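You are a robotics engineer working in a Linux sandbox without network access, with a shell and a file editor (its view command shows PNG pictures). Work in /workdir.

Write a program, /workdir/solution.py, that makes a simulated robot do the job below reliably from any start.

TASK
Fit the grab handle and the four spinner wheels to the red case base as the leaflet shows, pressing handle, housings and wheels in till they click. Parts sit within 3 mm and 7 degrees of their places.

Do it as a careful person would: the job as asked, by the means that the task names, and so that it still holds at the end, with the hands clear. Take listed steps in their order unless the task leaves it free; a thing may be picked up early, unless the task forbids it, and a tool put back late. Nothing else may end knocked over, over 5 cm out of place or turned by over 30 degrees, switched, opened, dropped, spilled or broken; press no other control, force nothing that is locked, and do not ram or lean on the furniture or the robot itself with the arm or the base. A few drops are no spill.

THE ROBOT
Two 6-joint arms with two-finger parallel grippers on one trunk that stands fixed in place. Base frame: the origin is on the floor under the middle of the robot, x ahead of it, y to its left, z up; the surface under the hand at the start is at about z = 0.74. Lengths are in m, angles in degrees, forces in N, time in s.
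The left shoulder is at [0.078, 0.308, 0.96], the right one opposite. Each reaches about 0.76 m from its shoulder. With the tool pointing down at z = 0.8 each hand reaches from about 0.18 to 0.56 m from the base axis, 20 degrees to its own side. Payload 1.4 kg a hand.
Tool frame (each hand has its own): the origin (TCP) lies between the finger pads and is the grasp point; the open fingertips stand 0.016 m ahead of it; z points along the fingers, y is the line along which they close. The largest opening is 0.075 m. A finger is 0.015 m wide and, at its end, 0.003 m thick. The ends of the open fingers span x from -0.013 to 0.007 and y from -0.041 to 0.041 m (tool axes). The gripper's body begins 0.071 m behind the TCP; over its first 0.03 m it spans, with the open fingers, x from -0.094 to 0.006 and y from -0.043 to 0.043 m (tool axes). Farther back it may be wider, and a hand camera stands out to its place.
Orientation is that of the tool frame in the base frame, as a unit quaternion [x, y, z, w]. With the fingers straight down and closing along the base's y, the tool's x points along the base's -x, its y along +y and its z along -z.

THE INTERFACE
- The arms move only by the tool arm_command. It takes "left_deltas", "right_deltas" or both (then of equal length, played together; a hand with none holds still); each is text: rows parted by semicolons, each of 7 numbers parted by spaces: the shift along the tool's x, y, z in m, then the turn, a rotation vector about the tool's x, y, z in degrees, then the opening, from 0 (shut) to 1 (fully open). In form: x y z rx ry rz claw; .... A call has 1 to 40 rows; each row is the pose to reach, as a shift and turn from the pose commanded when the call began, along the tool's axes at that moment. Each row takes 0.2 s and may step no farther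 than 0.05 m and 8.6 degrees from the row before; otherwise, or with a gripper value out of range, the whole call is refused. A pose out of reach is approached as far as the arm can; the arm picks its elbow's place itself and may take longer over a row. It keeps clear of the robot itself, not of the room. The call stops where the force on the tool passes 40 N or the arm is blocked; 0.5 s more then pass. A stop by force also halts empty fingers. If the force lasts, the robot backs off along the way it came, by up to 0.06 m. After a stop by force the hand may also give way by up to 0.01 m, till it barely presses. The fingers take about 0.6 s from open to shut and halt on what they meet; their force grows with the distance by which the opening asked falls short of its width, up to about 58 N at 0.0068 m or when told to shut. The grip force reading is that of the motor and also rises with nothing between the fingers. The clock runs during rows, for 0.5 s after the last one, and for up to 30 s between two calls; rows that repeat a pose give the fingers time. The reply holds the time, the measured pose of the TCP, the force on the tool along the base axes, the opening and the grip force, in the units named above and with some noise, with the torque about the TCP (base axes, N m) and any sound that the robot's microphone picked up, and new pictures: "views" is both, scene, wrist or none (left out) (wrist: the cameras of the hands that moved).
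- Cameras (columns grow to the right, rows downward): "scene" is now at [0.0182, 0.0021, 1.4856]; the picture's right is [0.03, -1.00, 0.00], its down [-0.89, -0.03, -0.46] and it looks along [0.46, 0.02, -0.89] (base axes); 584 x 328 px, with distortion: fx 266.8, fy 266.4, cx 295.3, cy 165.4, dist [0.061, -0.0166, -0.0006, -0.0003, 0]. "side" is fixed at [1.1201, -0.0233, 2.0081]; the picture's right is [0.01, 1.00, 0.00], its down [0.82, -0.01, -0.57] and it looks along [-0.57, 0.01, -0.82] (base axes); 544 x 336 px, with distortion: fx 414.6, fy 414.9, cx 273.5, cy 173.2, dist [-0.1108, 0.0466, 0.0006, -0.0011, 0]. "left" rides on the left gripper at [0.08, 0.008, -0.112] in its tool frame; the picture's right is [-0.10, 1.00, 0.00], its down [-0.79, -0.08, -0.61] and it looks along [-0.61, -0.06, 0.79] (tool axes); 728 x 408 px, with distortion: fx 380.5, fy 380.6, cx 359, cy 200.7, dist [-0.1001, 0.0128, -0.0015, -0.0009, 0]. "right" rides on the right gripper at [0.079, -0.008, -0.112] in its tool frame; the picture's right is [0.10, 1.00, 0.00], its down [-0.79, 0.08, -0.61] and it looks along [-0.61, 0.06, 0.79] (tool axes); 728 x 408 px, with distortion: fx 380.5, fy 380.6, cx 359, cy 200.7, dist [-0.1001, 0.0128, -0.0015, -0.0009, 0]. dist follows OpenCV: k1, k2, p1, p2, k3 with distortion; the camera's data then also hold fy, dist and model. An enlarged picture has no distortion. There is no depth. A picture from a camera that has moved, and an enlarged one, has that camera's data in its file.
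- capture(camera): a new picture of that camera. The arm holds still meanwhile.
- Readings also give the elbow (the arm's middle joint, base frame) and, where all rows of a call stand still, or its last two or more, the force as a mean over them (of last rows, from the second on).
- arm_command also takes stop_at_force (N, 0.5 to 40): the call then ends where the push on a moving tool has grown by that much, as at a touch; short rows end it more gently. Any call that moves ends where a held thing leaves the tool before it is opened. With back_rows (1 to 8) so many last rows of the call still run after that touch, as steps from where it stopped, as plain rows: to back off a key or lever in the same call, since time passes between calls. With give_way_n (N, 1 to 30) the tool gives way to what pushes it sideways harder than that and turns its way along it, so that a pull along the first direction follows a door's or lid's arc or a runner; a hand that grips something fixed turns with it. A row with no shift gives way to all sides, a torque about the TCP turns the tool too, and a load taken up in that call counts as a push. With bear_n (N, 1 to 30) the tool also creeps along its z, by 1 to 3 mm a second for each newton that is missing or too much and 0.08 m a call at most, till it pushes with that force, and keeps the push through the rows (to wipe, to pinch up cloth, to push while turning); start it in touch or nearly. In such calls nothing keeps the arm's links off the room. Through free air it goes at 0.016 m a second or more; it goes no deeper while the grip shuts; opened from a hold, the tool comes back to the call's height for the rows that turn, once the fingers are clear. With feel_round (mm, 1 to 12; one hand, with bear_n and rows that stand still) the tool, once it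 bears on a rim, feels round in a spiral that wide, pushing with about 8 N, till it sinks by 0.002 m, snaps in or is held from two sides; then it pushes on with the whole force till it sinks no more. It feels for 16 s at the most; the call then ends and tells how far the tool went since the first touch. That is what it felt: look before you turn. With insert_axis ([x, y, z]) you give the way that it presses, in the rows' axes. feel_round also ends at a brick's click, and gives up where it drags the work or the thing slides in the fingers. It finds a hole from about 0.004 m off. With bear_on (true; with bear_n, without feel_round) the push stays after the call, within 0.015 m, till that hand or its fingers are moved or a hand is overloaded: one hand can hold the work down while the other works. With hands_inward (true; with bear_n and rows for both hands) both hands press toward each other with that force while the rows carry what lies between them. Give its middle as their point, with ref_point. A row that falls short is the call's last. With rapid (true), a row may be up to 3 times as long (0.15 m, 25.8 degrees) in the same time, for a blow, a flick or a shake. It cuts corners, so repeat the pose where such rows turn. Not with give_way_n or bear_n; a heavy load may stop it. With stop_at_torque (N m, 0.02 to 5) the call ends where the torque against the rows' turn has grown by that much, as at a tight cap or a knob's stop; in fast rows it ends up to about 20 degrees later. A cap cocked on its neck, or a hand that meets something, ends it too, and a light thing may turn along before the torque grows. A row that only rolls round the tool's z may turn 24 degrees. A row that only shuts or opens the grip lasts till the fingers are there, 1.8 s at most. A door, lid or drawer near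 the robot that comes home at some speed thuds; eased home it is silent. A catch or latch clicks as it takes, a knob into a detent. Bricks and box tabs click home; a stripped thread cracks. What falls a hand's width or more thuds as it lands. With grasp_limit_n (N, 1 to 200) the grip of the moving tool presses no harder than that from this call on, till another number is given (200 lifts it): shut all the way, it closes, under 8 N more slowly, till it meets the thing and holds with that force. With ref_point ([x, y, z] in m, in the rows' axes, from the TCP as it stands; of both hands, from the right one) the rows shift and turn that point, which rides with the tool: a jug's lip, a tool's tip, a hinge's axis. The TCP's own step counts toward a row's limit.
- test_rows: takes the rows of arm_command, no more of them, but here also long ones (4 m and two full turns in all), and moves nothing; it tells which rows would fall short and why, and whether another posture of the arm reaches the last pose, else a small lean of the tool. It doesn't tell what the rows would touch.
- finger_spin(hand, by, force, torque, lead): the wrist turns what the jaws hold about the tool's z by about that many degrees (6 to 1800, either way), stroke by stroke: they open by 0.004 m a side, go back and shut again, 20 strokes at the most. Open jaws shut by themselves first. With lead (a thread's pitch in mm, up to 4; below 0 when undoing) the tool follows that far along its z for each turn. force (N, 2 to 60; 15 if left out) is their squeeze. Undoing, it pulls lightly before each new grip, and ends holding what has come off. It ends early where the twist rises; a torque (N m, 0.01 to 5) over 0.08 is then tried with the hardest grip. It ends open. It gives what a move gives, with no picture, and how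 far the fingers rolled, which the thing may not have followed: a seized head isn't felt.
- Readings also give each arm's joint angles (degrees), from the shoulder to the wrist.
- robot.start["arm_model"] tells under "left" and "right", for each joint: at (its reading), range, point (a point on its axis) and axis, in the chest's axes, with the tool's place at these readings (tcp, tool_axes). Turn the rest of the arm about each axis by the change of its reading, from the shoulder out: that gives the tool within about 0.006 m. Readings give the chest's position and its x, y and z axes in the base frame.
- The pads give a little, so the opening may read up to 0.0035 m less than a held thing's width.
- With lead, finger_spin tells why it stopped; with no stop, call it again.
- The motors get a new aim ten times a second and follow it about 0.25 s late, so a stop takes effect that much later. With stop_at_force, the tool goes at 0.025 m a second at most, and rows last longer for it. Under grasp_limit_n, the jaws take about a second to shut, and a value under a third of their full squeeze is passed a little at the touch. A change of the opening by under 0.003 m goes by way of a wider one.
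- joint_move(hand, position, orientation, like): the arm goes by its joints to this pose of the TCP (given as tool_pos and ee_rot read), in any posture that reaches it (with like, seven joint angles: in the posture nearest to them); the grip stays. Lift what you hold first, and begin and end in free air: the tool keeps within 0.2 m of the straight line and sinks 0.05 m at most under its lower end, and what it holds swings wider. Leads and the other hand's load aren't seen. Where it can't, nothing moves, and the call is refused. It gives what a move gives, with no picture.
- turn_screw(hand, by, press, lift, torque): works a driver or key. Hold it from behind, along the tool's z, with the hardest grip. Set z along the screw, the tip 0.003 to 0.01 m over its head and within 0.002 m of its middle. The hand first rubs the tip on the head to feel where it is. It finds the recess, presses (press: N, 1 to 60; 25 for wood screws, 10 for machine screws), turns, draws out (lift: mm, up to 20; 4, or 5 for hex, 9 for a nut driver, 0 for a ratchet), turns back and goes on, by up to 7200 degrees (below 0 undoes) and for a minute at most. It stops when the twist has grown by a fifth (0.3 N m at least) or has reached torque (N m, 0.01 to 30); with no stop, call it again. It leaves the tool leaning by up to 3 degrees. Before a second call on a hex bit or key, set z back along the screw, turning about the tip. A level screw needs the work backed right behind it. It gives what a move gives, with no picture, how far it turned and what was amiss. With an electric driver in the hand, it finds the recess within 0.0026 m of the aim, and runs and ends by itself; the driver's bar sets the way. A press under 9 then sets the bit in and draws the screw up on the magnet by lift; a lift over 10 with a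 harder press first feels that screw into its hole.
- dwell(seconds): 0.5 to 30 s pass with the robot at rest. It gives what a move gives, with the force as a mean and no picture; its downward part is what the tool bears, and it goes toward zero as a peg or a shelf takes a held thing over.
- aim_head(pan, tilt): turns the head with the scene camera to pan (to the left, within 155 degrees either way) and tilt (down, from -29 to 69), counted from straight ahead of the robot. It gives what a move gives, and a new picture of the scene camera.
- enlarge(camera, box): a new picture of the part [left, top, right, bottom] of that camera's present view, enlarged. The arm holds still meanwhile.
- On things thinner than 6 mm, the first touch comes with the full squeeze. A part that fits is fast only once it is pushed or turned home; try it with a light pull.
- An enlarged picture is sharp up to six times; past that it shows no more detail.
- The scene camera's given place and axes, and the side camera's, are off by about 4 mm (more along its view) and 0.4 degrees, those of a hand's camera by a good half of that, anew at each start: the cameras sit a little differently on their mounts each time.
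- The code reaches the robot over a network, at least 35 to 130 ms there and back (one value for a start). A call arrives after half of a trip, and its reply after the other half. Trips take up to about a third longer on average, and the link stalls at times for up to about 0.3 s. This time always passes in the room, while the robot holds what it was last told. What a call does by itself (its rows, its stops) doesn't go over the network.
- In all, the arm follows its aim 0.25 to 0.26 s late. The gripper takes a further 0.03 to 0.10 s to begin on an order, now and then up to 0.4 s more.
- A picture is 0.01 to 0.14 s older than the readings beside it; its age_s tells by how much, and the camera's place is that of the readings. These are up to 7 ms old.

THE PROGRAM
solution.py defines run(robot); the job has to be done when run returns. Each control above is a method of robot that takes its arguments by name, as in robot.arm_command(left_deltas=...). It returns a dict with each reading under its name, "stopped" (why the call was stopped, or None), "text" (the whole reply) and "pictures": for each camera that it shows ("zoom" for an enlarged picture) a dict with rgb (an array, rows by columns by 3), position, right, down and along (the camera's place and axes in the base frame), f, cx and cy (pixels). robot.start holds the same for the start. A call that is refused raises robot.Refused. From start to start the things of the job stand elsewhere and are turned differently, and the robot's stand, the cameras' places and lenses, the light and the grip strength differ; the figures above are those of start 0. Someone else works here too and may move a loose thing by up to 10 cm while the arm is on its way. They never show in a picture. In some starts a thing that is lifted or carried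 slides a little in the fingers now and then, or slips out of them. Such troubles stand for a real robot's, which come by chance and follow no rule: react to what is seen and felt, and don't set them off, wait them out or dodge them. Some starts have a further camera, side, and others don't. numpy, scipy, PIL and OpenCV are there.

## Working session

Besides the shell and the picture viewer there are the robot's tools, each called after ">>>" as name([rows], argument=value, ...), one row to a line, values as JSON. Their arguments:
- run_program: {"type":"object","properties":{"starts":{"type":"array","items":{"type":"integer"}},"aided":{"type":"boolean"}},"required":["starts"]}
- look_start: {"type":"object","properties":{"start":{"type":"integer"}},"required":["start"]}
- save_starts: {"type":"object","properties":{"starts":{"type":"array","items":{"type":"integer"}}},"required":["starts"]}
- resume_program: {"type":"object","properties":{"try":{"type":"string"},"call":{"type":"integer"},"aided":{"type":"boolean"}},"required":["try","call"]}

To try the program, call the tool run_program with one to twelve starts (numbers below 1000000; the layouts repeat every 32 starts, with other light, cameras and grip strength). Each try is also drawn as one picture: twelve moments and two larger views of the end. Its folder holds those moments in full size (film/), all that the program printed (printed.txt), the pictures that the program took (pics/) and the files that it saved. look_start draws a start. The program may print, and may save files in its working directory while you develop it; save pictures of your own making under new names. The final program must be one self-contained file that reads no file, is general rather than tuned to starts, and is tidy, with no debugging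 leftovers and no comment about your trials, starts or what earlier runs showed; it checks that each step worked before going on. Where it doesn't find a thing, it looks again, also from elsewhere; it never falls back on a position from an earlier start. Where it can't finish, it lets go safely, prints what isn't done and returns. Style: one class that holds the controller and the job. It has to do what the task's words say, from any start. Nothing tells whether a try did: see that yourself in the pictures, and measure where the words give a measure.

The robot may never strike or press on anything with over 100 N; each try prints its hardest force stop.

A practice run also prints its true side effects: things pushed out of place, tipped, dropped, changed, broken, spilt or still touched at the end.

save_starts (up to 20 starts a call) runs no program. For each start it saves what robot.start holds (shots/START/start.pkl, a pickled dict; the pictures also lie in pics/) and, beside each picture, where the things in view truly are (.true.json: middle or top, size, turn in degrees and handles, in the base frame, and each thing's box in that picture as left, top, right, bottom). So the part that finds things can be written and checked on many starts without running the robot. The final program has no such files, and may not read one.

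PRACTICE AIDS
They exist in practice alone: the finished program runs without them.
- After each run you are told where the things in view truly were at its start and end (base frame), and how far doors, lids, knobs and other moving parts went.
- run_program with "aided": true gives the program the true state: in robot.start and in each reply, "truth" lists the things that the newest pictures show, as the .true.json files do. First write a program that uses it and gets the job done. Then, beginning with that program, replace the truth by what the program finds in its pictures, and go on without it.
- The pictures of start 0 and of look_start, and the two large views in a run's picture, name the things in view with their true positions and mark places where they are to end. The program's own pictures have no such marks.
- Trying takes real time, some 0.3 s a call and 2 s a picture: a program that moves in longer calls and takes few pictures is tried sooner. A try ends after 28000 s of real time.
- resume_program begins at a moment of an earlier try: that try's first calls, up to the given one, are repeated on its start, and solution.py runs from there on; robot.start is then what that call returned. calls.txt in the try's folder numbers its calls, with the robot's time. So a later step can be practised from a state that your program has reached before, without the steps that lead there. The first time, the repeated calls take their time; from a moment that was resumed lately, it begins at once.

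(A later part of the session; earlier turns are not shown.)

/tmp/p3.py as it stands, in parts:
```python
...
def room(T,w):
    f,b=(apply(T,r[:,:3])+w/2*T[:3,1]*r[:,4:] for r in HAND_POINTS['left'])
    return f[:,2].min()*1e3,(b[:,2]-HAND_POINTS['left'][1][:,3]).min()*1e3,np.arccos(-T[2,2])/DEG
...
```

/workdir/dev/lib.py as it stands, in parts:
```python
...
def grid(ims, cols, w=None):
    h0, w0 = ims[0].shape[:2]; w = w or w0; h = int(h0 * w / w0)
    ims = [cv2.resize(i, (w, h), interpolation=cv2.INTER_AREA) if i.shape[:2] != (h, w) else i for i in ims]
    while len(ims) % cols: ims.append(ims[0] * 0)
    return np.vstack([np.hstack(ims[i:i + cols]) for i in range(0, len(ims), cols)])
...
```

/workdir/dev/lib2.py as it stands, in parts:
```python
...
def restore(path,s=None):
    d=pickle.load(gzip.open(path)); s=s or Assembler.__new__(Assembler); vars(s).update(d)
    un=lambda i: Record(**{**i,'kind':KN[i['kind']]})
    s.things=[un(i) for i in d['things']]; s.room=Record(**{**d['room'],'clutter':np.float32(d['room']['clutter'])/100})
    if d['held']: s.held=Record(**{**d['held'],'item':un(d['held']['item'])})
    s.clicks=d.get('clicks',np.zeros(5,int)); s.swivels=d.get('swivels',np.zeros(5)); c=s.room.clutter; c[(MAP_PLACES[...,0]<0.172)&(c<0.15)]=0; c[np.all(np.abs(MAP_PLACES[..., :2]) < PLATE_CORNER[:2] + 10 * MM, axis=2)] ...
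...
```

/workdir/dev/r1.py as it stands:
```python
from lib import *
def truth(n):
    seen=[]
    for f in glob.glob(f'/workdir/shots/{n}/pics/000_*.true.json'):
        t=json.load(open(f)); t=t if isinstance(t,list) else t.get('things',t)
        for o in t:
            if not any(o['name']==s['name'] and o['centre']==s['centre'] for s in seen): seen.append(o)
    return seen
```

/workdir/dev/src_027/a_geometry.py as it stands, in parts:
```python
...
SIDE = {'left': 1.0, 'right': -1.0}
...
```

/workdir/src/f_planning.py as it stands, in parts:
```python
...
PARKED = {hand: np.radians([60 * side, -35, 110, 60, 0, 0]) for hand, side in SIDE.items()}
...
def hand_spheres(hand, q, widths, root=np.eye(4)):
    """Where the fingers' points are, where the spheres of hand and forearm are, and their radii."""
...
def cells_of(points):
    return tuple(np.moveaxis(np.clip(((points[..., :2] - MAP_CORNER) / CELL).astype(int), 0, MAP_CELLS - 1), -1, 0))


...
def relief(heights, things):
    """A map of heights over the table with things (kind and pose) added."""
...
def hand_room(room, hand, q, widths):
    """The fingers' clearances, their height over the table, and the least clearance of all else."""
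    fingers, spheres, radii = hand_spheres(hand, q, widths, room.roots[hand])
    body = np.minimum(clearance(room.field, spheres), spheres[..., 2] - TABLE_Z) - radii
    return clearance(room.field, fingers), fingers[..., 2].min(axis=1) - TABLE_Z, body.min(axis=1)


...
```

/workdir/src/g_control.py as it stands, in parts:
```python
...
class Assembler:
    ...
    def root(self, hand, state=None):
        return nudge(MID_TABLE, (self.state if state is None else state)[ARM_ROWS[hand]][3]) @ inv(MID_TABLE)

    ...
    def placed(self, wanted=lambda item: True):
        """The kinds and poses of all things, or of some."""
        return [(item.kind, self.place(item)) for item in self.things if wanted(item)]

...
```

>>> run_program(starts=[41,46,48,49,50,51,52,85])

```text
start 41: the program ran to its end; ended at 1032 s after 638 calls; force stops 0; side effects: none; picture: runs/031_start41/film.png
truly, at the start (base frame, m): red case base middle [0.441, 0.111, 0.767], turned -37.0 degrees; wheel fork middle [0.646, 0.456, 0.754], turned 77.0 degrees; wheel fork middle [0.614, 0.398, 0.754], turned -36.0 degrees; wheel fork middle [0.424, 0.521, 0.754], turned -110.0 degrees; wheel fork middle [0.477, 0.293, 0.754], turned 143.0 degrees; swivel housing middle [0.401, 0.351, 0.754], turned 143.0 degrees; twin wheel middle [0.687, -0.201, 0.765], turned 19.0 degrees; swivel housing middle [0.312, 0.598, 0.754], turned 82.0 degrees; twin wheel middle [0.726, -0.112, 0.765], turned 170.0 degrees; swivel housing middle [0.365, 0.458, 0.754], turned 109.0 degrees; twin wheel middle [0.398, -0.249, 0.765], turned 44.0 degrees; swivel housing middle [0.483, 0.591, 0.754], turned -144.0 degrees; twin wheel middle [0.489, -0.291, 0.765], turned 11.0 degrees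; grab handle middle [0.382, -0.129, 0.758], turned 58.0 degrees; wheel stand middle [0.525, -0.15, 0.745], turned -90.0 degrees; fork stand middle [0.55, 0.405, 0.752], turned -90.0 degrees
truly, at the end (base frame, m): red case base middle [0.438, 0.111, 0.766], turned -37.0 degrees; wheel fork middle [0.385, 0.228, 0.823], turned -37.0 degrees; wheel fork middle [0.496, 0.002, 0.823], turned -37.0 degrees; wheel fork middle [0.564, 0.093, 0.823], turned -37.0 degrees; wheel fork middle [0.317, 0.137, 0.823], turned -37.0 degrees; swivel housing middle [0.493, -0.002, 0.798], turned 143.0 degrees; twin wheel middle [0.687, -0.201, 0.765], turned 19.0 degrees; swivel housing middle [0.314, 0.133, 0.798], turned 53.0 degrees; twin wheel middle [0.726, -0.112, 0.765], turned 170.0 degrees; swivel housing middle [0.562, 0.089, 0.798], turned -37.0 degrees; twin wheel middle [0.39, 0.235, 0.844], turned 143.0 degrees; swivel housing middle [0.383, 0.224, 0.798], turned -127.0 degrees; twin wheel middle [0.501, 0.009, 0.844], turned -37.0 degrees; grab handle middle [0.438, 0.111, 0.803], turned 143.0 degrees
Setback: can't get at the wheel fork
Setback: no free way for the right arm
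Setback: no free way for the right arm
Setback: no free way for the right arm
Setback: no free way for the right arm
Setback: no free way for the right arm
Setback: no free way for the right arm
Setback: no free way for the right arm
Setback: no free way for the right arm
Setback: no free way for the right arm
Setback: no free way for the right arm
Setback: no free way for the right arm
Setback: no free way for the right arm
Setback: no free way for the right arm
Setback: no free way for the right arm
Setback: no free way for the right arm
Setback: no free way for the right arm
Setback: no free way for the right arm
Setback: no free way for the right arm
Not fitted: 2 x twin wheel

start 46: the program ran to its end; ended at 768 s after 621 calls; force stops 0; side effects: none; picture: runs/031_start46/film.png
truly, at the start (base frame, m): red case base middle [0.406, 0.003, 0.767], turned -179.0 degrees; wheel fork middle [0.454, 0.166, 0.754], turned 57.0 degrees; wheel fork middle [0.264, 0.12, 0.754], turned 158.0 degrees; wheel fork middle [0.497, 0.349, 0.753], turned 39.0 degrees; wheel fork middle [0.419, 0.251, 0.753], turned -166.0 degrees; swivel housing middle [0.325, 0.245, 0.754], turned -151.0 degrees; twin wheel middle [0.446, -0.21, 0.765], turned -121.0 degrees; swivel housing middle [0.352, 0.359, 0.754], turned 67.0 degrees; twin wheel middle [0.275, -0.425, 0.765], turned -86.0 degrees; swivel housing middle [0.392, 0.159, 0.754], turned 88.0 degrees; twin wheel middle [0.269, -0.313, 0.765], turned -134.0 degrees; swivel housing middle [0.651, 0.291, 0.754], turned 110.0 degrees; twin wheel middle [0.429, -0.159, 0.765], turned 74.0 degrees; grab handle middle [0.347, -0.262, 0.758], turned -88.0 degrees; fork stand middle [0.5, 0.255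, 0.752], turned -90.0 degrees; wheel stand middle [0.482, -0.311, 0.745], turned -85.0 degrees
truly, at the end (base frame, m): red case base middle [0.406, 0.004, 0.766], turned -179.0 degrees; wheel fork middle [0.517, 0.058, 0.823], turned 179.0 degrees; wheel fork middle [0.518, -0.056, 0.823], turned 180.0 degrees; wheel fork middle [0.293, 0.056, 0.823], turned -180.0 degrees; wheel fork middle [0.295, -0.058, 0.823], turned -179.0 degrees; swivel housing middle [0.517, 0.062, 0.798], turned -180.0 degrees; twin wheel middle [0.293, 0.047, 0.844], turned 0.0 degrees; swivel housing middle [0.294, -0.054, 0.798], turned -90.0 degrees; twin wheel middle [0.518, -0.065, 0.844], turned -1.0 degrees; swivel housing middle [0.518, -0.052, 0.798], turned 90.0 degrees; twin wheel middle [0.295, -0.067, 0.844], turned 1.0 degrees; swivel housing middle [0.293, 0.06, 0.798], turned 0.0 degrees; twin wheel middle [0.517, 0.049, 0.844], turned -1.0 degrees; grab handle middle [0.406, 0.004, 0.803], turned 0.0 degrees
All parts are fitted.

start 48: the program ran to its end; ended at 1179 s after 857 calls; force stops 0; side effects: none; picture: runs/031_start48/film.png
truly, at the start (base frame, m): red case base middle [0.508, -0.075, 0.767], turned 1.0 degrees; wheel fork middle [0.329, 0.1, 0.754], turned 51.0 degrees; wheel fork middle [0.684, 0.104, 0.754], turned -166.0 degrees; wheel fork middle [0.402, 0.12, 0.754], turned 102.0 degrees; wheel fork middle [0.642, 0.098, 0.754], turned -42.0 degrees; swivel housing middle [0.525, 0.351, 0.754], turned 87.0 degrees; twin wheel middle [0.477, -0.343, 0.771], turned 7.0 degrees; swivel housing middle [0.471, 0.256, 0.754], turned -37.0 degrees; twin wheel middle [0.545, -0.516, 0.765], turned -49.0 degrees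; swivel housing middle [0.664, 0.321, 0.754], turned -20.0 degrees; twin wheel middle [0.342, -0.279, 0.765], turned -3.0 degrees; swivel housing middle [0.37, 0.362, 0.754], turned 59.0 degrees; twin wheel middle [0.574, -0.244, 0.765], turned 75.0 degrees; grab handle middle [0.379, -0.374, 0.758], turned -32.0 degrees; wheel stand middle [0.548, -0.371, 0.745], turned -79.0 degrees
truly, at the end (base frame, m): red case base middle [0.508, -0.075, 0.766], turned 1.0 degrees; wheel fork middle [0.395, -0.016, 0.823], turned 2.0 degrees; wheel fork middle [0.618, -0.011, 0.823], turned 1.0 degrees; wheel fork middle [0.397, -0.13, 0.823], turned 1.0 degrees; wheel fork middle [0.621, -0.125, 0.823], turned 2.0 degrees; swivel housing middle [0.397, -0.134, 0.798], turned 1.0 degrees; twin wheel middle [0.618, -0.003, 0.844], turned 1.0 degrees; swivel housing middle [0.619, -0.015, 0.798], turned -89.0 degrees; twin wheel middle [0.62, -0.117, 0.844], turned 1.0 degrees; swivel housing middle [0.621, -0.129, 0.798], turned 2.0 degrees; twin wheel middle [0.396, -0.121, 0.844], turned -179.0 degrees; swivel housing middle [0.395, -0.02, 0.798], turned 91.0 degrees; twin wheel middle [0.395, -0.007, 0.844], turned -178.0 degrees; grab handle middle [0.508, -0.075, 0.803], turned 1.0 degrees
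Setback: the swivel housing isn't where it was
Setback: the wheel fork isn't where it was
Setback: the wheel fork isn't where it was
All parts are fitted.

start 49: the program ran to its end; ended at 882 s after 653 calls; force stops 0; side effects: none; picture: runs/031_start49/film.png
truly, at the start (base frame, m): red case base middle [0.455, 0.08, 0.767], turned -90.0 degrees; wheel fork middle [0.457, 0.529, 0.754], turned -22.0 degrees; wheel fork middle [0.668, 0.463, 0.753], turned 4.0 degrees; wheel fork middle [0.63, 0.221, 0.754], turned -83.0 degrees; wheel fork middle [0.339, 0.271, 0.754], turned -95.0 degrees; swivel housing middle [0.306, 0.137, 0.754], turned 100.0 degrees; twin wheel middle [0.531, -0.095, 0.765], turned 2.0 degrees; swivel housing middle [0.329, 0.489, 0.754], turned -49.0 degrees; twin wheel middle [0.69, -0.252, 0.765], turned 147.0 degrees; swivel housing middle [0.372, 0.342, 0.754], turned 21.0 degrees; twin wheel middle [0.311, 0.011, 0.765], turned 124.0 degrees; swivel housing middle [0.531, 0.517, 0.754], turned -89.0 degrees; twin wheel middle [0.571, -0.313, 0.765], turned -168.0 degrees; grab handle middle [0.35, -0.175, 0.758], turned -6.0 degrees; fork stand middle [0.55, 0.355, 0.752], turned -90.0 degrees; wheel stand middle [0.523, -0.194, 0.745], turned -92.0 degrees
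truly, at the end (base frame, m): red case base middle [0.454, 0.082, 0.766], turned -90.0 degrees; wheel fork middle [0.515, -0.03, 0.823], turned -92.0 degrees; wheel fork middle [0.402, 0.194, 0.823], turned -89.0 degrees; wheel fork middle [0.515, 0.194, 0.823], turned -90.0 degrees; wheel fork middle [0.4, -0.03, 0.823], turned -90.0 degrees; swivel housing middle [0.511, 0.194, 0.798], turned -90.0 degrees; twin wheel middle [0.41, 0.195, 0.844], turned 91.0 degrees; swivel housing middle [0.396, -0.03, 0.798], turned 180.0 degrees; twin wheel middle [0.523, -0.031, 0.844], turned -90.0 degrees; swivel housing middle [0.51, -0.03, 0.798], turned -1.0 degrees; twin wheel middle [0.524, 0.194, 0.844], turned -90.0 degrees; swivel housing middle [0.397, 0.194, 0.798], turned -90.0 degrees; twin wheel middle [0.409, -0.03, 0.844], turned 90.0 degrees; grab handle middle [0.454, 0.082, 0.803], turned -90.0 degrees
Setback: the swivel housing isn't where it was
All parts are fitted.

start 50: the program ran to its end; ended at 967 s after 643 calls; force stops 0; side effects: none; picture: runs/031_start50/film.png
truly, at the start (base frame, m): red case base middle [0.497, 0.111, 0.767], turned -176.0 degrees; wheel fork middle [0.58, 0.504, 0.754], turned -162.0 degrees; wheel fork middle [0.579, 0.294, 0.754], turned -65.0 degrees; wheel fork middle [0.35, 0.324, 0.753], turned 158.0 degrees; wheel fork middle [0.329, 0.264, 0.754], turned 176.0 degrees; swivel housing middle [0.462, 0.285, 0.754], turned 89.0 degrees; twin wheel middle [0.73, -0.128, 0.765], turned -36.0 degrees; swivel housing middle [0.365, 0.374, 0.754], turned -100.0 degrees; twin wheel middle [0.641, -0.325, 0.765], turned 71.0 degrees; swivel housing middle [0.472, 0.406, 0.754], turned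 -64.0 degrees; twin wheel middle [0.454, -0.194, 0.765], turned 110.0 degrees; swivel housing middle [0.504, 0.535, 0.754], turned -180.0 degrees; twin wheel middle [0.734, -0.252, 0.765], turned -123.0 degrees; grab handle middle [0.378, -0.079, 0.758], turned 125.0 degrees; wheel stand middle [0.575, -0.15, 0.745], turned -90.0 degrees; fork stand middle [0.6, 0.405, 0.752], turned -90.0 degrees
truly, at the end (base frame, m): red case base middle [0.495, 0.112, 0.766], turned -176.0 degrees; wheel fork middle [0.603, 0.172, 0.823], turned -176.0 degrees; wheel fork middle [0.387, 0.043, 0.823], turned -176.0 degrees; wheel fork middle [0.611, 0.059, 0.823], turned -175.0 degrees; wheel fork middle [0.38, 0.157, 0.823], turned -176.0 degrees; swivel housing middle [0.603, 0.177, 0.798], turned 94.0 degrees; twin wheel middle [0.73, -0.128, 0.765], turned -36.0 degrees; swivel housing middle [0.38, 0.162, 0.798], turned 94.0 degrees; twin wheel middle [0.641, -0.325, 0.765], turned 71.0 degrees; swivel housing middle [0.387, 0.048, 0.798], turned 5.0 degrees; twin wheel middle [0.388, 0.035, 0.844], turned -176.0 degrees; swivel housing middle [0.611, 0.063, 0.798], turned 94.0 degrees; twin wheel middle [0.734, -0.252, 0.765], turned -123.0 degrees; grab handle middle [0.495, 0.112, 0.803], turned -177.0 degrees
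Setback: no free way for the right arm
Setback: no free way for the right arm
Setback: no free way for the right arm
Setback: no free way for the right arm
Setback: no free way for the right arm
Setback: no free way for the right arm
Setback: no free way for the right arm
Setback: no free way for the right arm
Setback: no free way for the right arm
Setback: no free way for the right arm
Setback: no free way for the right arm
Setback: no free way for the right arm
Setback: no free way for the right arm
Setback: no free way for the right arm
Not fitted: 3 x twin wheel

start 51: the program ran to its end; ended at 1089 s after 845 calls; force stops 0; side effects: none; picture: runs/031_start51/film.png
truly, at the start (base frame, m): red case base middle [0.494, 0.098, 0.767], turned 91.0 degrees; wheel fork middle [0.561, 0.303, 0.753], turned 130.0 degrees; wheel fork middle [0.407, 0.339, 0.754], turned 15.0 degrees; wheel fork middle [0.31, 0.269, 0.753], turned -24.0 degrees; wheel fork middle [0.302, 0.193, 0.753], turned -158.0 degrees; swivel housing middle [0.322, 0.375, 0.754], turned -8.0 degrees; twin wheel middle [0.432, -0.136, 0.768], turned 180.0 degrees; swivel housing middle [0.322, 0.455, 0.754], turned -103.0 degrees; twin wheel middle [0.434, -0.347, 0.765], turned -105.0 degrees; swivel housing middle [0.417, 0.488, 0.754], turned -29.0 degrees; twin wheel middle [0.338, 0.047, 0.765], turned -156.0 degrees; swivel housing middle [0.688, 0.496, 0.754], turned -167.0 degrees; twin wheel middle [0.645, -0.192, 0.765], turned -134.0 degrees; grab handle middle [0.342, -0.203, 0.758], turned -104.0 degrees; fork stand middle [0.55, 0.405, 0.752], turned -90.0 degrees; wheel stand middle [0.521, -0.16, 0.745], turned -93.0 degrees
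truly, at the end (base frame, m): red case base middle [0.491, 0.1, 0.766], turned 90.0 degrees; wheel fork middle [0.429, -0.012, 0.823], turned 91.0 degrees; wheel fork middle [0.542, 0.213, 0.823], turned 90.0 degrees; wheel fork middle [0.543, -0.012, 0.823], turned 91.0 degrees; wheel fork middle [0.429, 0.212, 0.823], turned 91.0 degrees; swivel housing middle [0.434, -0.012, 0.798], turned -90.0 degrees; twin wheel middle [0.421, -0.013, 0.844], turned 90.0 degrees; swivel housing middle [0.433, 0.212, 0.798], turned -180.0 degrees; twin wheel middle [0.535, -0.012, 0.844], turned 90.0 degrees; swivel housing middle [0.547, 0.212, 0.798], turned 0.0 degrees; twin wheel middle [0.534, 0.212, 0.844], turned -89.0 degrees; swivel housing middle [0.548, -0.012, 0.798], turned -180.0 degrees; twin wheel middle [0.421, 0.212, 0.844], turned -90.0 degrees; grab handle middle [0.491, 0.1, 0.803], turned -90.0 degrees
Setback: can't get at the wheel fork
Setback: no free way for the right arm
Setback: no free way for the right arm
Setback: no free way for the right arm
Setback: no free way for the right arm
Setback: no free way for the right arm
Setback: no free way for the right arm
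Setback: no free way for the right arm
Setback: no free way for the right arm
Setback: no free way for the right arm
Setback: no free way for the right arm
Setback: no free way for the right arm
Setback: no free way for the right arm
Setback: no free way for the right arm
Setback: no free way for the right arm
Setback: the wheel fork isn't where it was
Setback: no free way for the right arm
Setback: no free way for the right arm
Setback: no free way for the right arm
Setback: no free way for the right arm
Setback: no free way for the right arm
Setback: no free way for the right arm
All parts are fitted.

start 52: the program ran to its end; ended at 2344 s after 1405 calls; force stops 0; side effects: none; picture: runs/031_start52/film.png
truly, at the start (base frame, m): red case base middle [0.359, 0.021, 0.767], turned -88.0 degrees; wheel fork middle [0.427, 0.213, 0.754], turned -123.0 degrees; wheel fork middle [0.571, 0.357, 0.754], turned 44.0 degrees; wheel fork middle [0.531, 0.109, 0.754], turned -123.0 degrees; wheel fork middle [0.225, 0.056, 0.754], turned -140.0 degrees; swivel housing middle [0.41, 0.456, 0.754], turned 117.0 degrees; twin wheel middle [0.637, -0.204, 0.765], turned -129.0 degrees; swivel housing middle [0.247, 0.265, 0.754], turned -178.0 degrees; twin wheel middle [0.539, -0.39, 0.765], turned -60.0 degrees; swivel housing middle [0.331, 0.282, 0.754], turned -60.0 degrees; twin wheel middle [0.42, -0.411, 0.765], turned 162.0 degrees; swivel housing middle [0.303, 0.455, 0.754], turned 49.0 degrees; twin wheel middle [0.209, -0.089, 0.765], turned 67.0 degrees; grab handle middle [0.274, -0.343, 0.758], turned -3.0 degrees; fork stand middle [0.46, 0.306, 0.752], turned -83.0 degrees; wheel stand middle [0.425, -0.25, 0.745], turned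 -90.0 degrees
truly, at the end (base frame, m): red case base middle [0.357, 0.02, 0.766], turned -90.0 degrees; wheel fork middle [0.305, -0.092, 0.823], turned -91.0 degrees; wheel fork middle [0.42, 0.132, 0.823], turned -89.0 degrees; wheel fork middle [0.418, -0.092, 0.823], turned -90.0 degrees; wheel fork middle [0.518, -0.414, 0.758], turned -1.0 degrees; swivel housing middle [0.3, -0.092, 0.798], turned -90.0 degrees; twin wheel middle [0.428, 0.132, 0.844], turned -90.0 degrees; swivel housing middle [0.415, 0.132, 0.798], turned -90.0 degrees; twin wheel middle [0.427, -0.092, 0.844], turned -90.0 degrees; swivel housing middle [0.301, 0.132, 0.798], turned -90.0 degrees; twin wheel middle [0.518, -0.392, 0.765], turned -1.0 degrees; swivel housing middle [0.414, -0.092, 0.798], turned 0.0 degrees; twin wheel middle [0.313, -0.092, 0.844], turned 89.0 degrees; grab handle middle [0.357, 0.02, 0.803], turned 90.0 degrees
Setback: the swivel housing isn't where it was
Setback: can't get at the wheel fork
Setback: the wheel fork isn't where it was
Setback: the right arm stopped: out of reach
Setback: the wheel fork isn't where it was
Setback: no wheel fork is in sight and within reach
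Setback: no wheel fork is in sight and within reach
Setback: no wheel fork is in sight and within reach
Setback: no wheel fork is in sight and within reach
Setback: no wheel fork is in sight and within reach
Setback: no wheel fork is in sight and within reach
Setback: no wheel fork is in sight and within reach
Setback: no wheel fork is in sight and within reach
Setback: no wheel fork is in sight and within reach
Setback: no wheel fork is in sight and within reach
Setback: no wheel fork is in sight and within reach
Setback: no wheel fork is in sight and within reach
Setback: no wheel fork is in sight and within reach
Setback: no wheel fork is in sight and within reach
Not fitted: 1 x wheel fork, 1 x twin wheel

start 85: the program ran to its end; ended at 949 s after 726 calls; force stops 0; side effects: none; picture: runs/031_start85/film.png
truly, at the start (base frame, m): red case base middle [0.405, 0.08, 0.767], turned -90.0 degrees; wheel fork middle [0.478, 0.373, 0.771], turned 127.0 degrees; wheel fork middle [0.541, 0.039, 0.754], turned 117.0 degrees; wheel fork middle [0.528, 0.444, 0.754], turned -177.0 degrees; wheel fork middle [0.536, 0.203, 0.754], turned 41.0 degrees; swivel housing middle [0.271, 0.333, 0.754], turned -147.0 degrees; twin wheel middle [0.302, -0.225, 0.765], turned 82.0 degrees; swivel housing middle [0.316, 0.505, 0.754], turned -88.0 degrees; twin wheel middle [0.228, -0.224, 0.765], turned 0.0 degrees; swivel housing middle [0.249, 0.221, 0.754], turned 37.0 degrees; twin wheel middle [0.571, -0.049, 0.765], turned -171.0 degrees; swivel housing middle [0.727, 0.306, 0.754], turned 72.0 degrees; twin wheel middle [0.32, -0.126, 0.765], turned -119.0 degrees; grab handle middle [0.37, -0.364, 0.758], turned 166.0 degrees; fork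 stand middle [0.424, 0.331, 0.752], turned -98.0 degrees; wheel stand middle [0.475, -0.2, 0.745], turned -90.0 degrees
truly, at the end (base frame, m): red case base middle [0.404, 0.08, 0.766], turned -90.0 degrees; wheel fork middle [0.465, 0.193, 0.823], turned -89.0 degrees; wheel fork middle [0.352, -0.032, 0.823], turned -90.0 degrees; wheel fork middle [0.466, -0.032, 0.823], turned -90.0 degrees; wheel fork middle [0.351, 0.192, 0.823], turned -89.0 degrees; swivel housing middle [0.348, -0.032, 0.798], turned -180.0 degrees; twin wheel middle [0.361, -0.032, 0.844], turned 90.0 degrees; swivel housing middle [0.347, 0.192, 0.798], turned -90.0 degrees; twin wheel middle [0.474, 0.193, 0.844], turned 91.0 degrees; swivel housing middle [0.461, 0.193, 0.798], turned 90.0 degrees; twin wheel middle [0.475, -0.032, 0.844], turned -90.0 degrees; swivel housing middle [0.462, -0.031, 0.798], turned 1.0 degrees; twin wheel middle [0.36, 0.192, 0.844], turned -89.0 degrees; grab handle middle [0.404, 0.08, 0.803], turned -89.0 degrees
Setback: the wheel fork isn't where it was
Setback: the wheel fork isn't where it was
Setback: the wheel fork isn't where it was
Setback: the twin wheel slid in the fingers
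All parts are fitted.
```

```bash
cd /workdir; python3 dev/brief.py 031 52 48 85 | cut -c1-1300; cat > dev/q4.py <<'E'
from lib2 import *
ims=[]
for run in ('031_start41','031_start50','031_start51'):
    ps=sorted(glob.glob('/workdir/runs/%s/state*.pk'%run)); s=restore(ps[-1]); H=relief(s.room.clutter,s.placed())
    im=cv2.applyColorMap(np.uint8(np.sqrt(H/0.39)*255),cv2.COLORMAP_VIRIDIS)
    for h in SIDE:
        f,sp,r=hand_spheres(h,PARKED[h][None],np.array([0.075]),s.root(h)); fi,he,bo=hand_room(s.room,h,PARKED[h][None],np.array([0.075])); print(run,h,'park gaps',fi.min().round(3),bo.round(3))
        for p in np.vstack([f[0],sp[0]]): im[cells_of(p)]=(0,0,255)
    ims.append(im[::-1,::-1].copy())
cv2.imwrite('/tmp/m.png',grid(ims,3))
E
cd dev; python3 q4.py; grep -A3 "^PLAN" ../runs/031_start50/log.txt | tail -8 | cut -c1-200
```

```text
031_start48 | Rfol (0.64,0.08) r8 w29 >tab37 | har r1 w22 >30 ok | hol r6 !!97 the swivel housing isn't where it was | hol r6 w54 >15 ok | hor r7 w54 >45 ok | hol (0.53,0.34) r9 w54 >30 ok | hol (0.67,0.31) r10 w54 >tab46 | hor r5 w54 >45 ok | for r6 w13 >44 ok | for (0.34,0.09) r9 w13 >tab8 | for r7 w13 >44 ok | fol (0.45,0.32) r15 w13 >tab8 | for (0.38,0.09) r12 w13 >hou60 | for sk99 r3 w24 ok | fol (0.69,0.10) r32 !!489 the wheel fork isn't where it was | fol (0.69,0.10) r36 !!503 the wheel fork isn't where it was | fol (0.69,0.10) r40 w29 >tab48 | for (0.38,0.10) r16 w13 >tab22 | for (0.38,-0.37) r13 w13 >hou44 | fol r7 w24 >62 | for sk99 r7 w24 ok | whr r5 w38 >2 ok | whr r5 w50 >44 ok | whr r5 w38 >17 ok | whr r7 w50 >46 ok END clock 1178 real 1596 cpu 334 

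031_start52 | Rwhr r3 w12 >tab1 | har r3 w22 >0 ok | hol r3 w54 !!107 the swivel housing isn't where it was | hol r4 w54 >30 ok | hol r4 w54 >29 ok | hol r2 w54 >15 ok | hol r2 w54 >1 ok | fol r5 w13 >hou31 | fol r0 w13 >16 ok | fol (0.43,0.22) r11 w13 >hou75 | for r2 w24 >17 ok | fol r6 w13 >tab22 | fol r2 w13 >44 ok | fol (0.23,0.06) r16 w13 !!477 can't get at the wheel fork | for sk77 (0.23,0.06) r11 | for sk77 (0.23,-0.12) r10 | for sk35 (0.24,-0.20) r39 !!525 the wheel fork isn't where it was | for r5 w13 >hou44 | fol r0 w13 >1 ok | whr r0 w38 >14 ok | whr r3 w38 >46 ok | whr r0 w38 >11 ok | whr r0 w38 >30 !!799 the right arm stopped: out of reach {AUDIT lost ['wheel fork'] gained [] [0. 0. 0. 0. 0.]} >tab20 | whr r3 w38 >tab2 | whr r3 w38 >tab2 | for sk77 (0.42,-0.37) r11 !!881 the wheel fork isn't where it was | whr r3 w38 >tab1 !!947 no wheel fork is in sight and within reach !!977 no wheel fork is in sight and within reach !!1015 no wheel fork is in sight and within reach !!1049 no wheel fork is in sight and within reach !!1087 no wheel fork is in sight and within reach !!1127 no wheel fork is in sight and within reach !!1165 no wheel fork is in sight and within reach !!1201 no wheel fork is in sight and within reach !!1239 no wheel fork is in sight and within reach !!12

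031_start85 | har r1 w22 >30 ok | hol r2 w54 >0 ok | hol r3 w54 >15 ok | hol r3 w54 >0 ok | hol (0.73,0.31) r12 w54 >46 ok | fol r2 w24 >17 ok | fol r1 w13 >45 ok | fol r5 w13 >hou30 | fol r0 w13 >2 ok | for (0.55,0.05) r15 !!375 the wheel fork isn't where it was | fol (0.52,0.04) r8 !!389 the wheel fork isn't where it was | for (0.55,0.05) r19 !!405 the wheel fork isn't where it was | fol (0.55,0.05) r22 w29 >tab36 | fol (0.28,0.38) r23 w10 >tab1 | fol (0.36,0.47) r14 w10 >tab36 | fol r2 w13 >30 ok | whl r5 w38 >11 ok | whr r0 w38 >29 !!603 the twin wheel slid in the fingers >7 ok | whr r4 w50 >30 ok | whl r0 w38 >2 ok END clock 949 real 1293 cpu 244 

031_start41 left park gaps 0.211 [0.2]
031_start41 right park gaps 0.0 [0.01]
031_start50 left park gaps 0.215 [0.2]
031_start50 right park gaps 0.0 [0.01]
031_start51 left park gaps 0.214 [0.2]
031_start51 right park gaps 0.0 [0.01]
SETBACK call 631 RuntimeError: no free way for the right arm 
SURVEY s145 call 637 clock 758 real 1379 cpu 358 (+1.0) missing [] ba0.46 le0.78 st0.66 st0.63 wh0.44 wh0.47 wh0.42
PLAN skew 0 twin wheel right (0.657 -0.322 0.765) up 1 risk 15.2 tilt 35 cpu 24.4
SETBACK call 637 RuntimeError: no free way for the right arm 
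SURVEY s146 call 643 clock 758 real 1421 cpu 384 (+1.5) missing [] ba0.46 le0.77 st0.67 st0.63 wh0.44 wh0.47 wh0.42
PLAN skew 0 twin wheel right (0.657 -0.322 0.765) up 1 risk 15.7 tilt 34 cpu 31.9
SETBACK call 643 RuntimeError: no free way for the right arm 
END clock 758 real 1462 cpu 417
```

View /tmp/m.png

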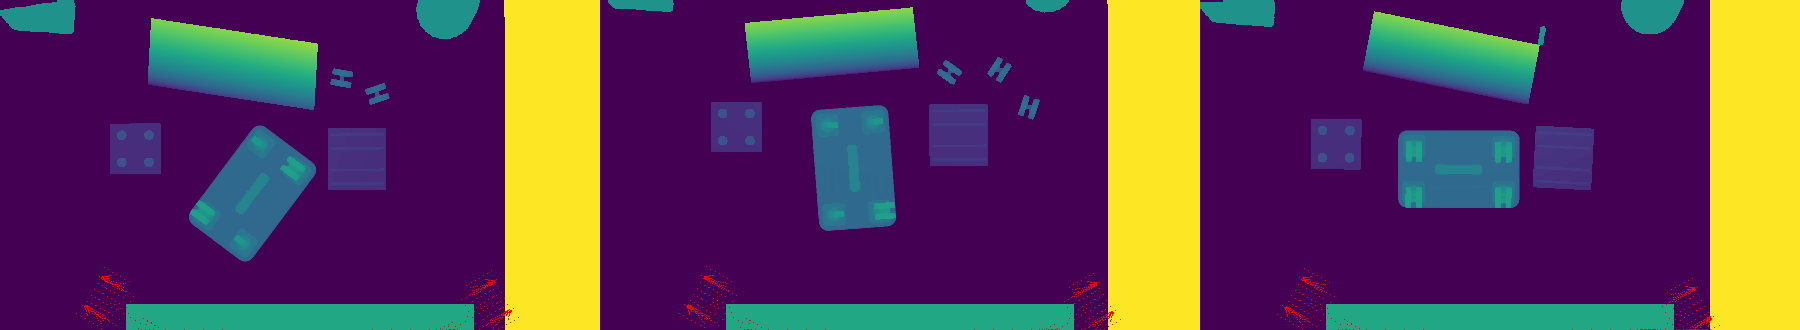

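```bash
cd /workdir; n=$(grep -n "SETBACK call 799" runs/031_start52/log.txt | cut -d: -f1); sed -n "$((n-32)),$((n+22))p" runs/031_start52/log.txt | cut -c1-230; grep "^\(79[0-9]\|80[0-3]\) " runs/031_start52/trace.txt
```

```text
 look w185 call 779 right [ 64  46  65  55 -30  60]
   held 0.54 n518 [-0.   0.  -0.1  1.7  0.   0. ]
   base 0.52 n468 tool corr [ 0.2  0.1  0.2 -0.   0.  -0.2]
   trim 2.0 in 0
   trim 2.0 in 1
 look w186 call 781 right [ 64  46  65  55 -30  60]
   held 0.54 n507 [ 0. -0. -0.  1. -0.  0.]
   base 0.52 n471 tool corr [ 0.1  0.4 -0.2 -0.   0.  -0. ]
   trim 2.8 in 0
   trim 1.2 in 3
 look w187 call 785 right [ 65  44  70  50 -32  60]
   held 0.53 n508 [ 0.  -0.1 -0.1  1.2  0.   0.1]
   base 0.52 n475 tool corr [-0.1 -0.2  0.   0.   0.   0. ]
   off [ 0.4 -0.3 32.8 -1.4  0.4  0.2]
   off [ 1.  -1.3 26.8 -1.6 -0.4  0.3]
   off [-0.8  1.8 14.8  0.2  0.6 -0.4]
   trim 1.7 in 3
 look w188 call 791 right [ 66  45  73  45 -33  59]
   held 0.52 n482 [ 0.  -0.  -0.   1.4  0.1  0. ]
   base 0.50 n441 tool corr [-0.  -0.3  0.5 -0.   0.  -0. ]
   trim 2.3 in 0
   trim 1.1 in 3
 look w189 call 795 right [ 66  45  73  45 -35  61]
   held 0.52 n488 [-0.  -0.  -0.   1.  -0.  -0.1]
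   base 0.50 n438 tool corr [ 0.4  0.4 -0.1 -0.1 -0.1  0.1]
   trim 1.3 in 0
   off [-1.3  0.7 14.2 -1.   0.6 -0.5]
   off [-1.8 -0.1 11.2 -1.   0.5 -0.5]
   off [ 0.1  1.3 -0.7 -0.  -0.1 -0.1]
   press 5
   HEARD snap call 799
   TEXT call 799 right hand out of reach, approached as far as the arm can: row 3 (row 3: the arm would meet the robot's body; short by 0.011 m and 2.0 degrees)
SETBACK call 799 RuntimeError: the right arm stopped: out of reach 
AUDIT lost ['wheel fork'] gained [] [0. 0. 0. 0. 0.]
SURVEY s190 call 809 clock 1118 real 1642 cpu 401 (+14.4) missing ['wheel fork'] ba0.52 le0.76 st0.65 st0.64
 look w191 call 810 right [-10  16 108  58   0 -11]
   held 0.48 n508 [ 0.   0.  -0.1 -1.  -0.   0. ]
STATION (0.266 -0.204 0.765) table relay onward 5.9 tilt 20 call 810
 look w192 call 812 right [  0   8 150  25  19  89]
   held 0.48 n430 [-0.   0.1  0.1 -1.   0.1 -0. ]
   trim 0.7 in 1
   opening 45.6 -> 45.5 call 817
SURVEY s193 call 826 clock 1157 real 1703 cpu 419 (+9.2) missing [] ba0.52 le0.77 st0.66 st0.63 wh0.42 fo0.41
PLAN skew 0 twin wheel right (0.263 -0.198 0.765) up 33 risk 3.4 tilt 18 cpu 35.1
 look w194 call 828 right [  1  -2 148  36  19  90]
   part 0.52 n274 [ 2.2  2.8 -3.4 -0.2  0.4 -0.3]
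   grip w38.6 open 52.6 tilt 18 [0. 0. 0.]
 look w195 call 830 right [  2  11 151  20  18  91]
   part 0.55 n359 [ 0.4 -0.4  0.5 -0.3 -0.  -0.1]
   trim 1.4 in 0
   trim 0.9 in 1
   opening 0.0 -> 37.6 call 833
 look w196 call 836 right [  4   5 149  27  19  93]
   held 0.46 n427 [-0.4  0.   0.1  3.1  0.6 -0.1] | 0.46 n425 [-0.  -0.1 -0.1  1.8 -0.  -0.1] | 0.46 n426 [ 0.   0.  -0.   0.1 -0.   0. ]
STATION (0.331 -0.394 0.765) table relay onward 0.0 tilt 2 call 836
790 r 65.54 44.63 73.38 45.08 -33.48 59.92 65.81 43.62 73.38 45.47 -34.01 59.24 65.63 44.73 73.41 45.34 -33.4 59.49 65.55 44.77 73.41 45.34 -33.39 59.49
792 r 66.14 44.77 73.41 45.13 -35.24 60.62 66.28 43.62 73.38 44.73 -35.95 61.01 65.97 44.71 73.4 45.19 -35.01 60.5 65.88 44.75 73.4 45.2 -34.99 60.5
793 r 65.88 44.75 73.4 45.2 -34.49 60.65 66.28 43.62 73.38 44.73 -34.03 61.04 66.1 44.67 73.42 45.24 -34.41 60.89 66.02 44.71 73.43 45.24 -34.42 60.89
794 r 66.02 44.71 73.43 45.24 -34.91 60.89 66.28 43.62 73.38 44.73 -35.69 61.04 66.07 44.62 73.45 45.03 -35.11 60.89 65.99 44.66 73.45 45.04 -35.09 60.89
796 r 65.99 45.63 73.45 45.04 -35.09 60.9 66.28 46.21 73.38 44.73 -35.69 61.04 66.16 45.02 73.56 44.75 -35.11 60.91 66.09 44.98 73.57 44.75 -35.09 60.91
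797 r 66.09 45.59 73.57 44.75 -35.09 60.91 66.28 46.16 73.38 44.73 -35.69 61.04 66.17 45.2 73.62 44.82 -35.11 60.9 66.12 45.16 73.63 44.82 -35.09 60.9
798 r 66.38 45.37 76.1 41.48 -36.13 60.26 66.52 45.95 76.38 41.09 -36.91 59.59 66.33 45.62 75.64 41.84 -36.18 60.21 66.25 45.59 75.63 41.84 -36.17 60.21
801 r 66.25 43.16 70.77 48.97 -36.28 59.92 65.96 42.15 70.22 49.18 -36.29 59.24 66.17 44.89 71.3 49.71 -36.11 59.7 66.25 44.92 71.31 49.71 -36.1 59.69
803 r -10.04 15.59 108.06 58.62 0.26 -10.55 -10.35 14.58 108.46 58.13 0.71 -11.22 -10.45 15.69 107.67 58.48 0.23 -10.99 -10.5 15.73 107.66 58.48 0.22 -11.0
```

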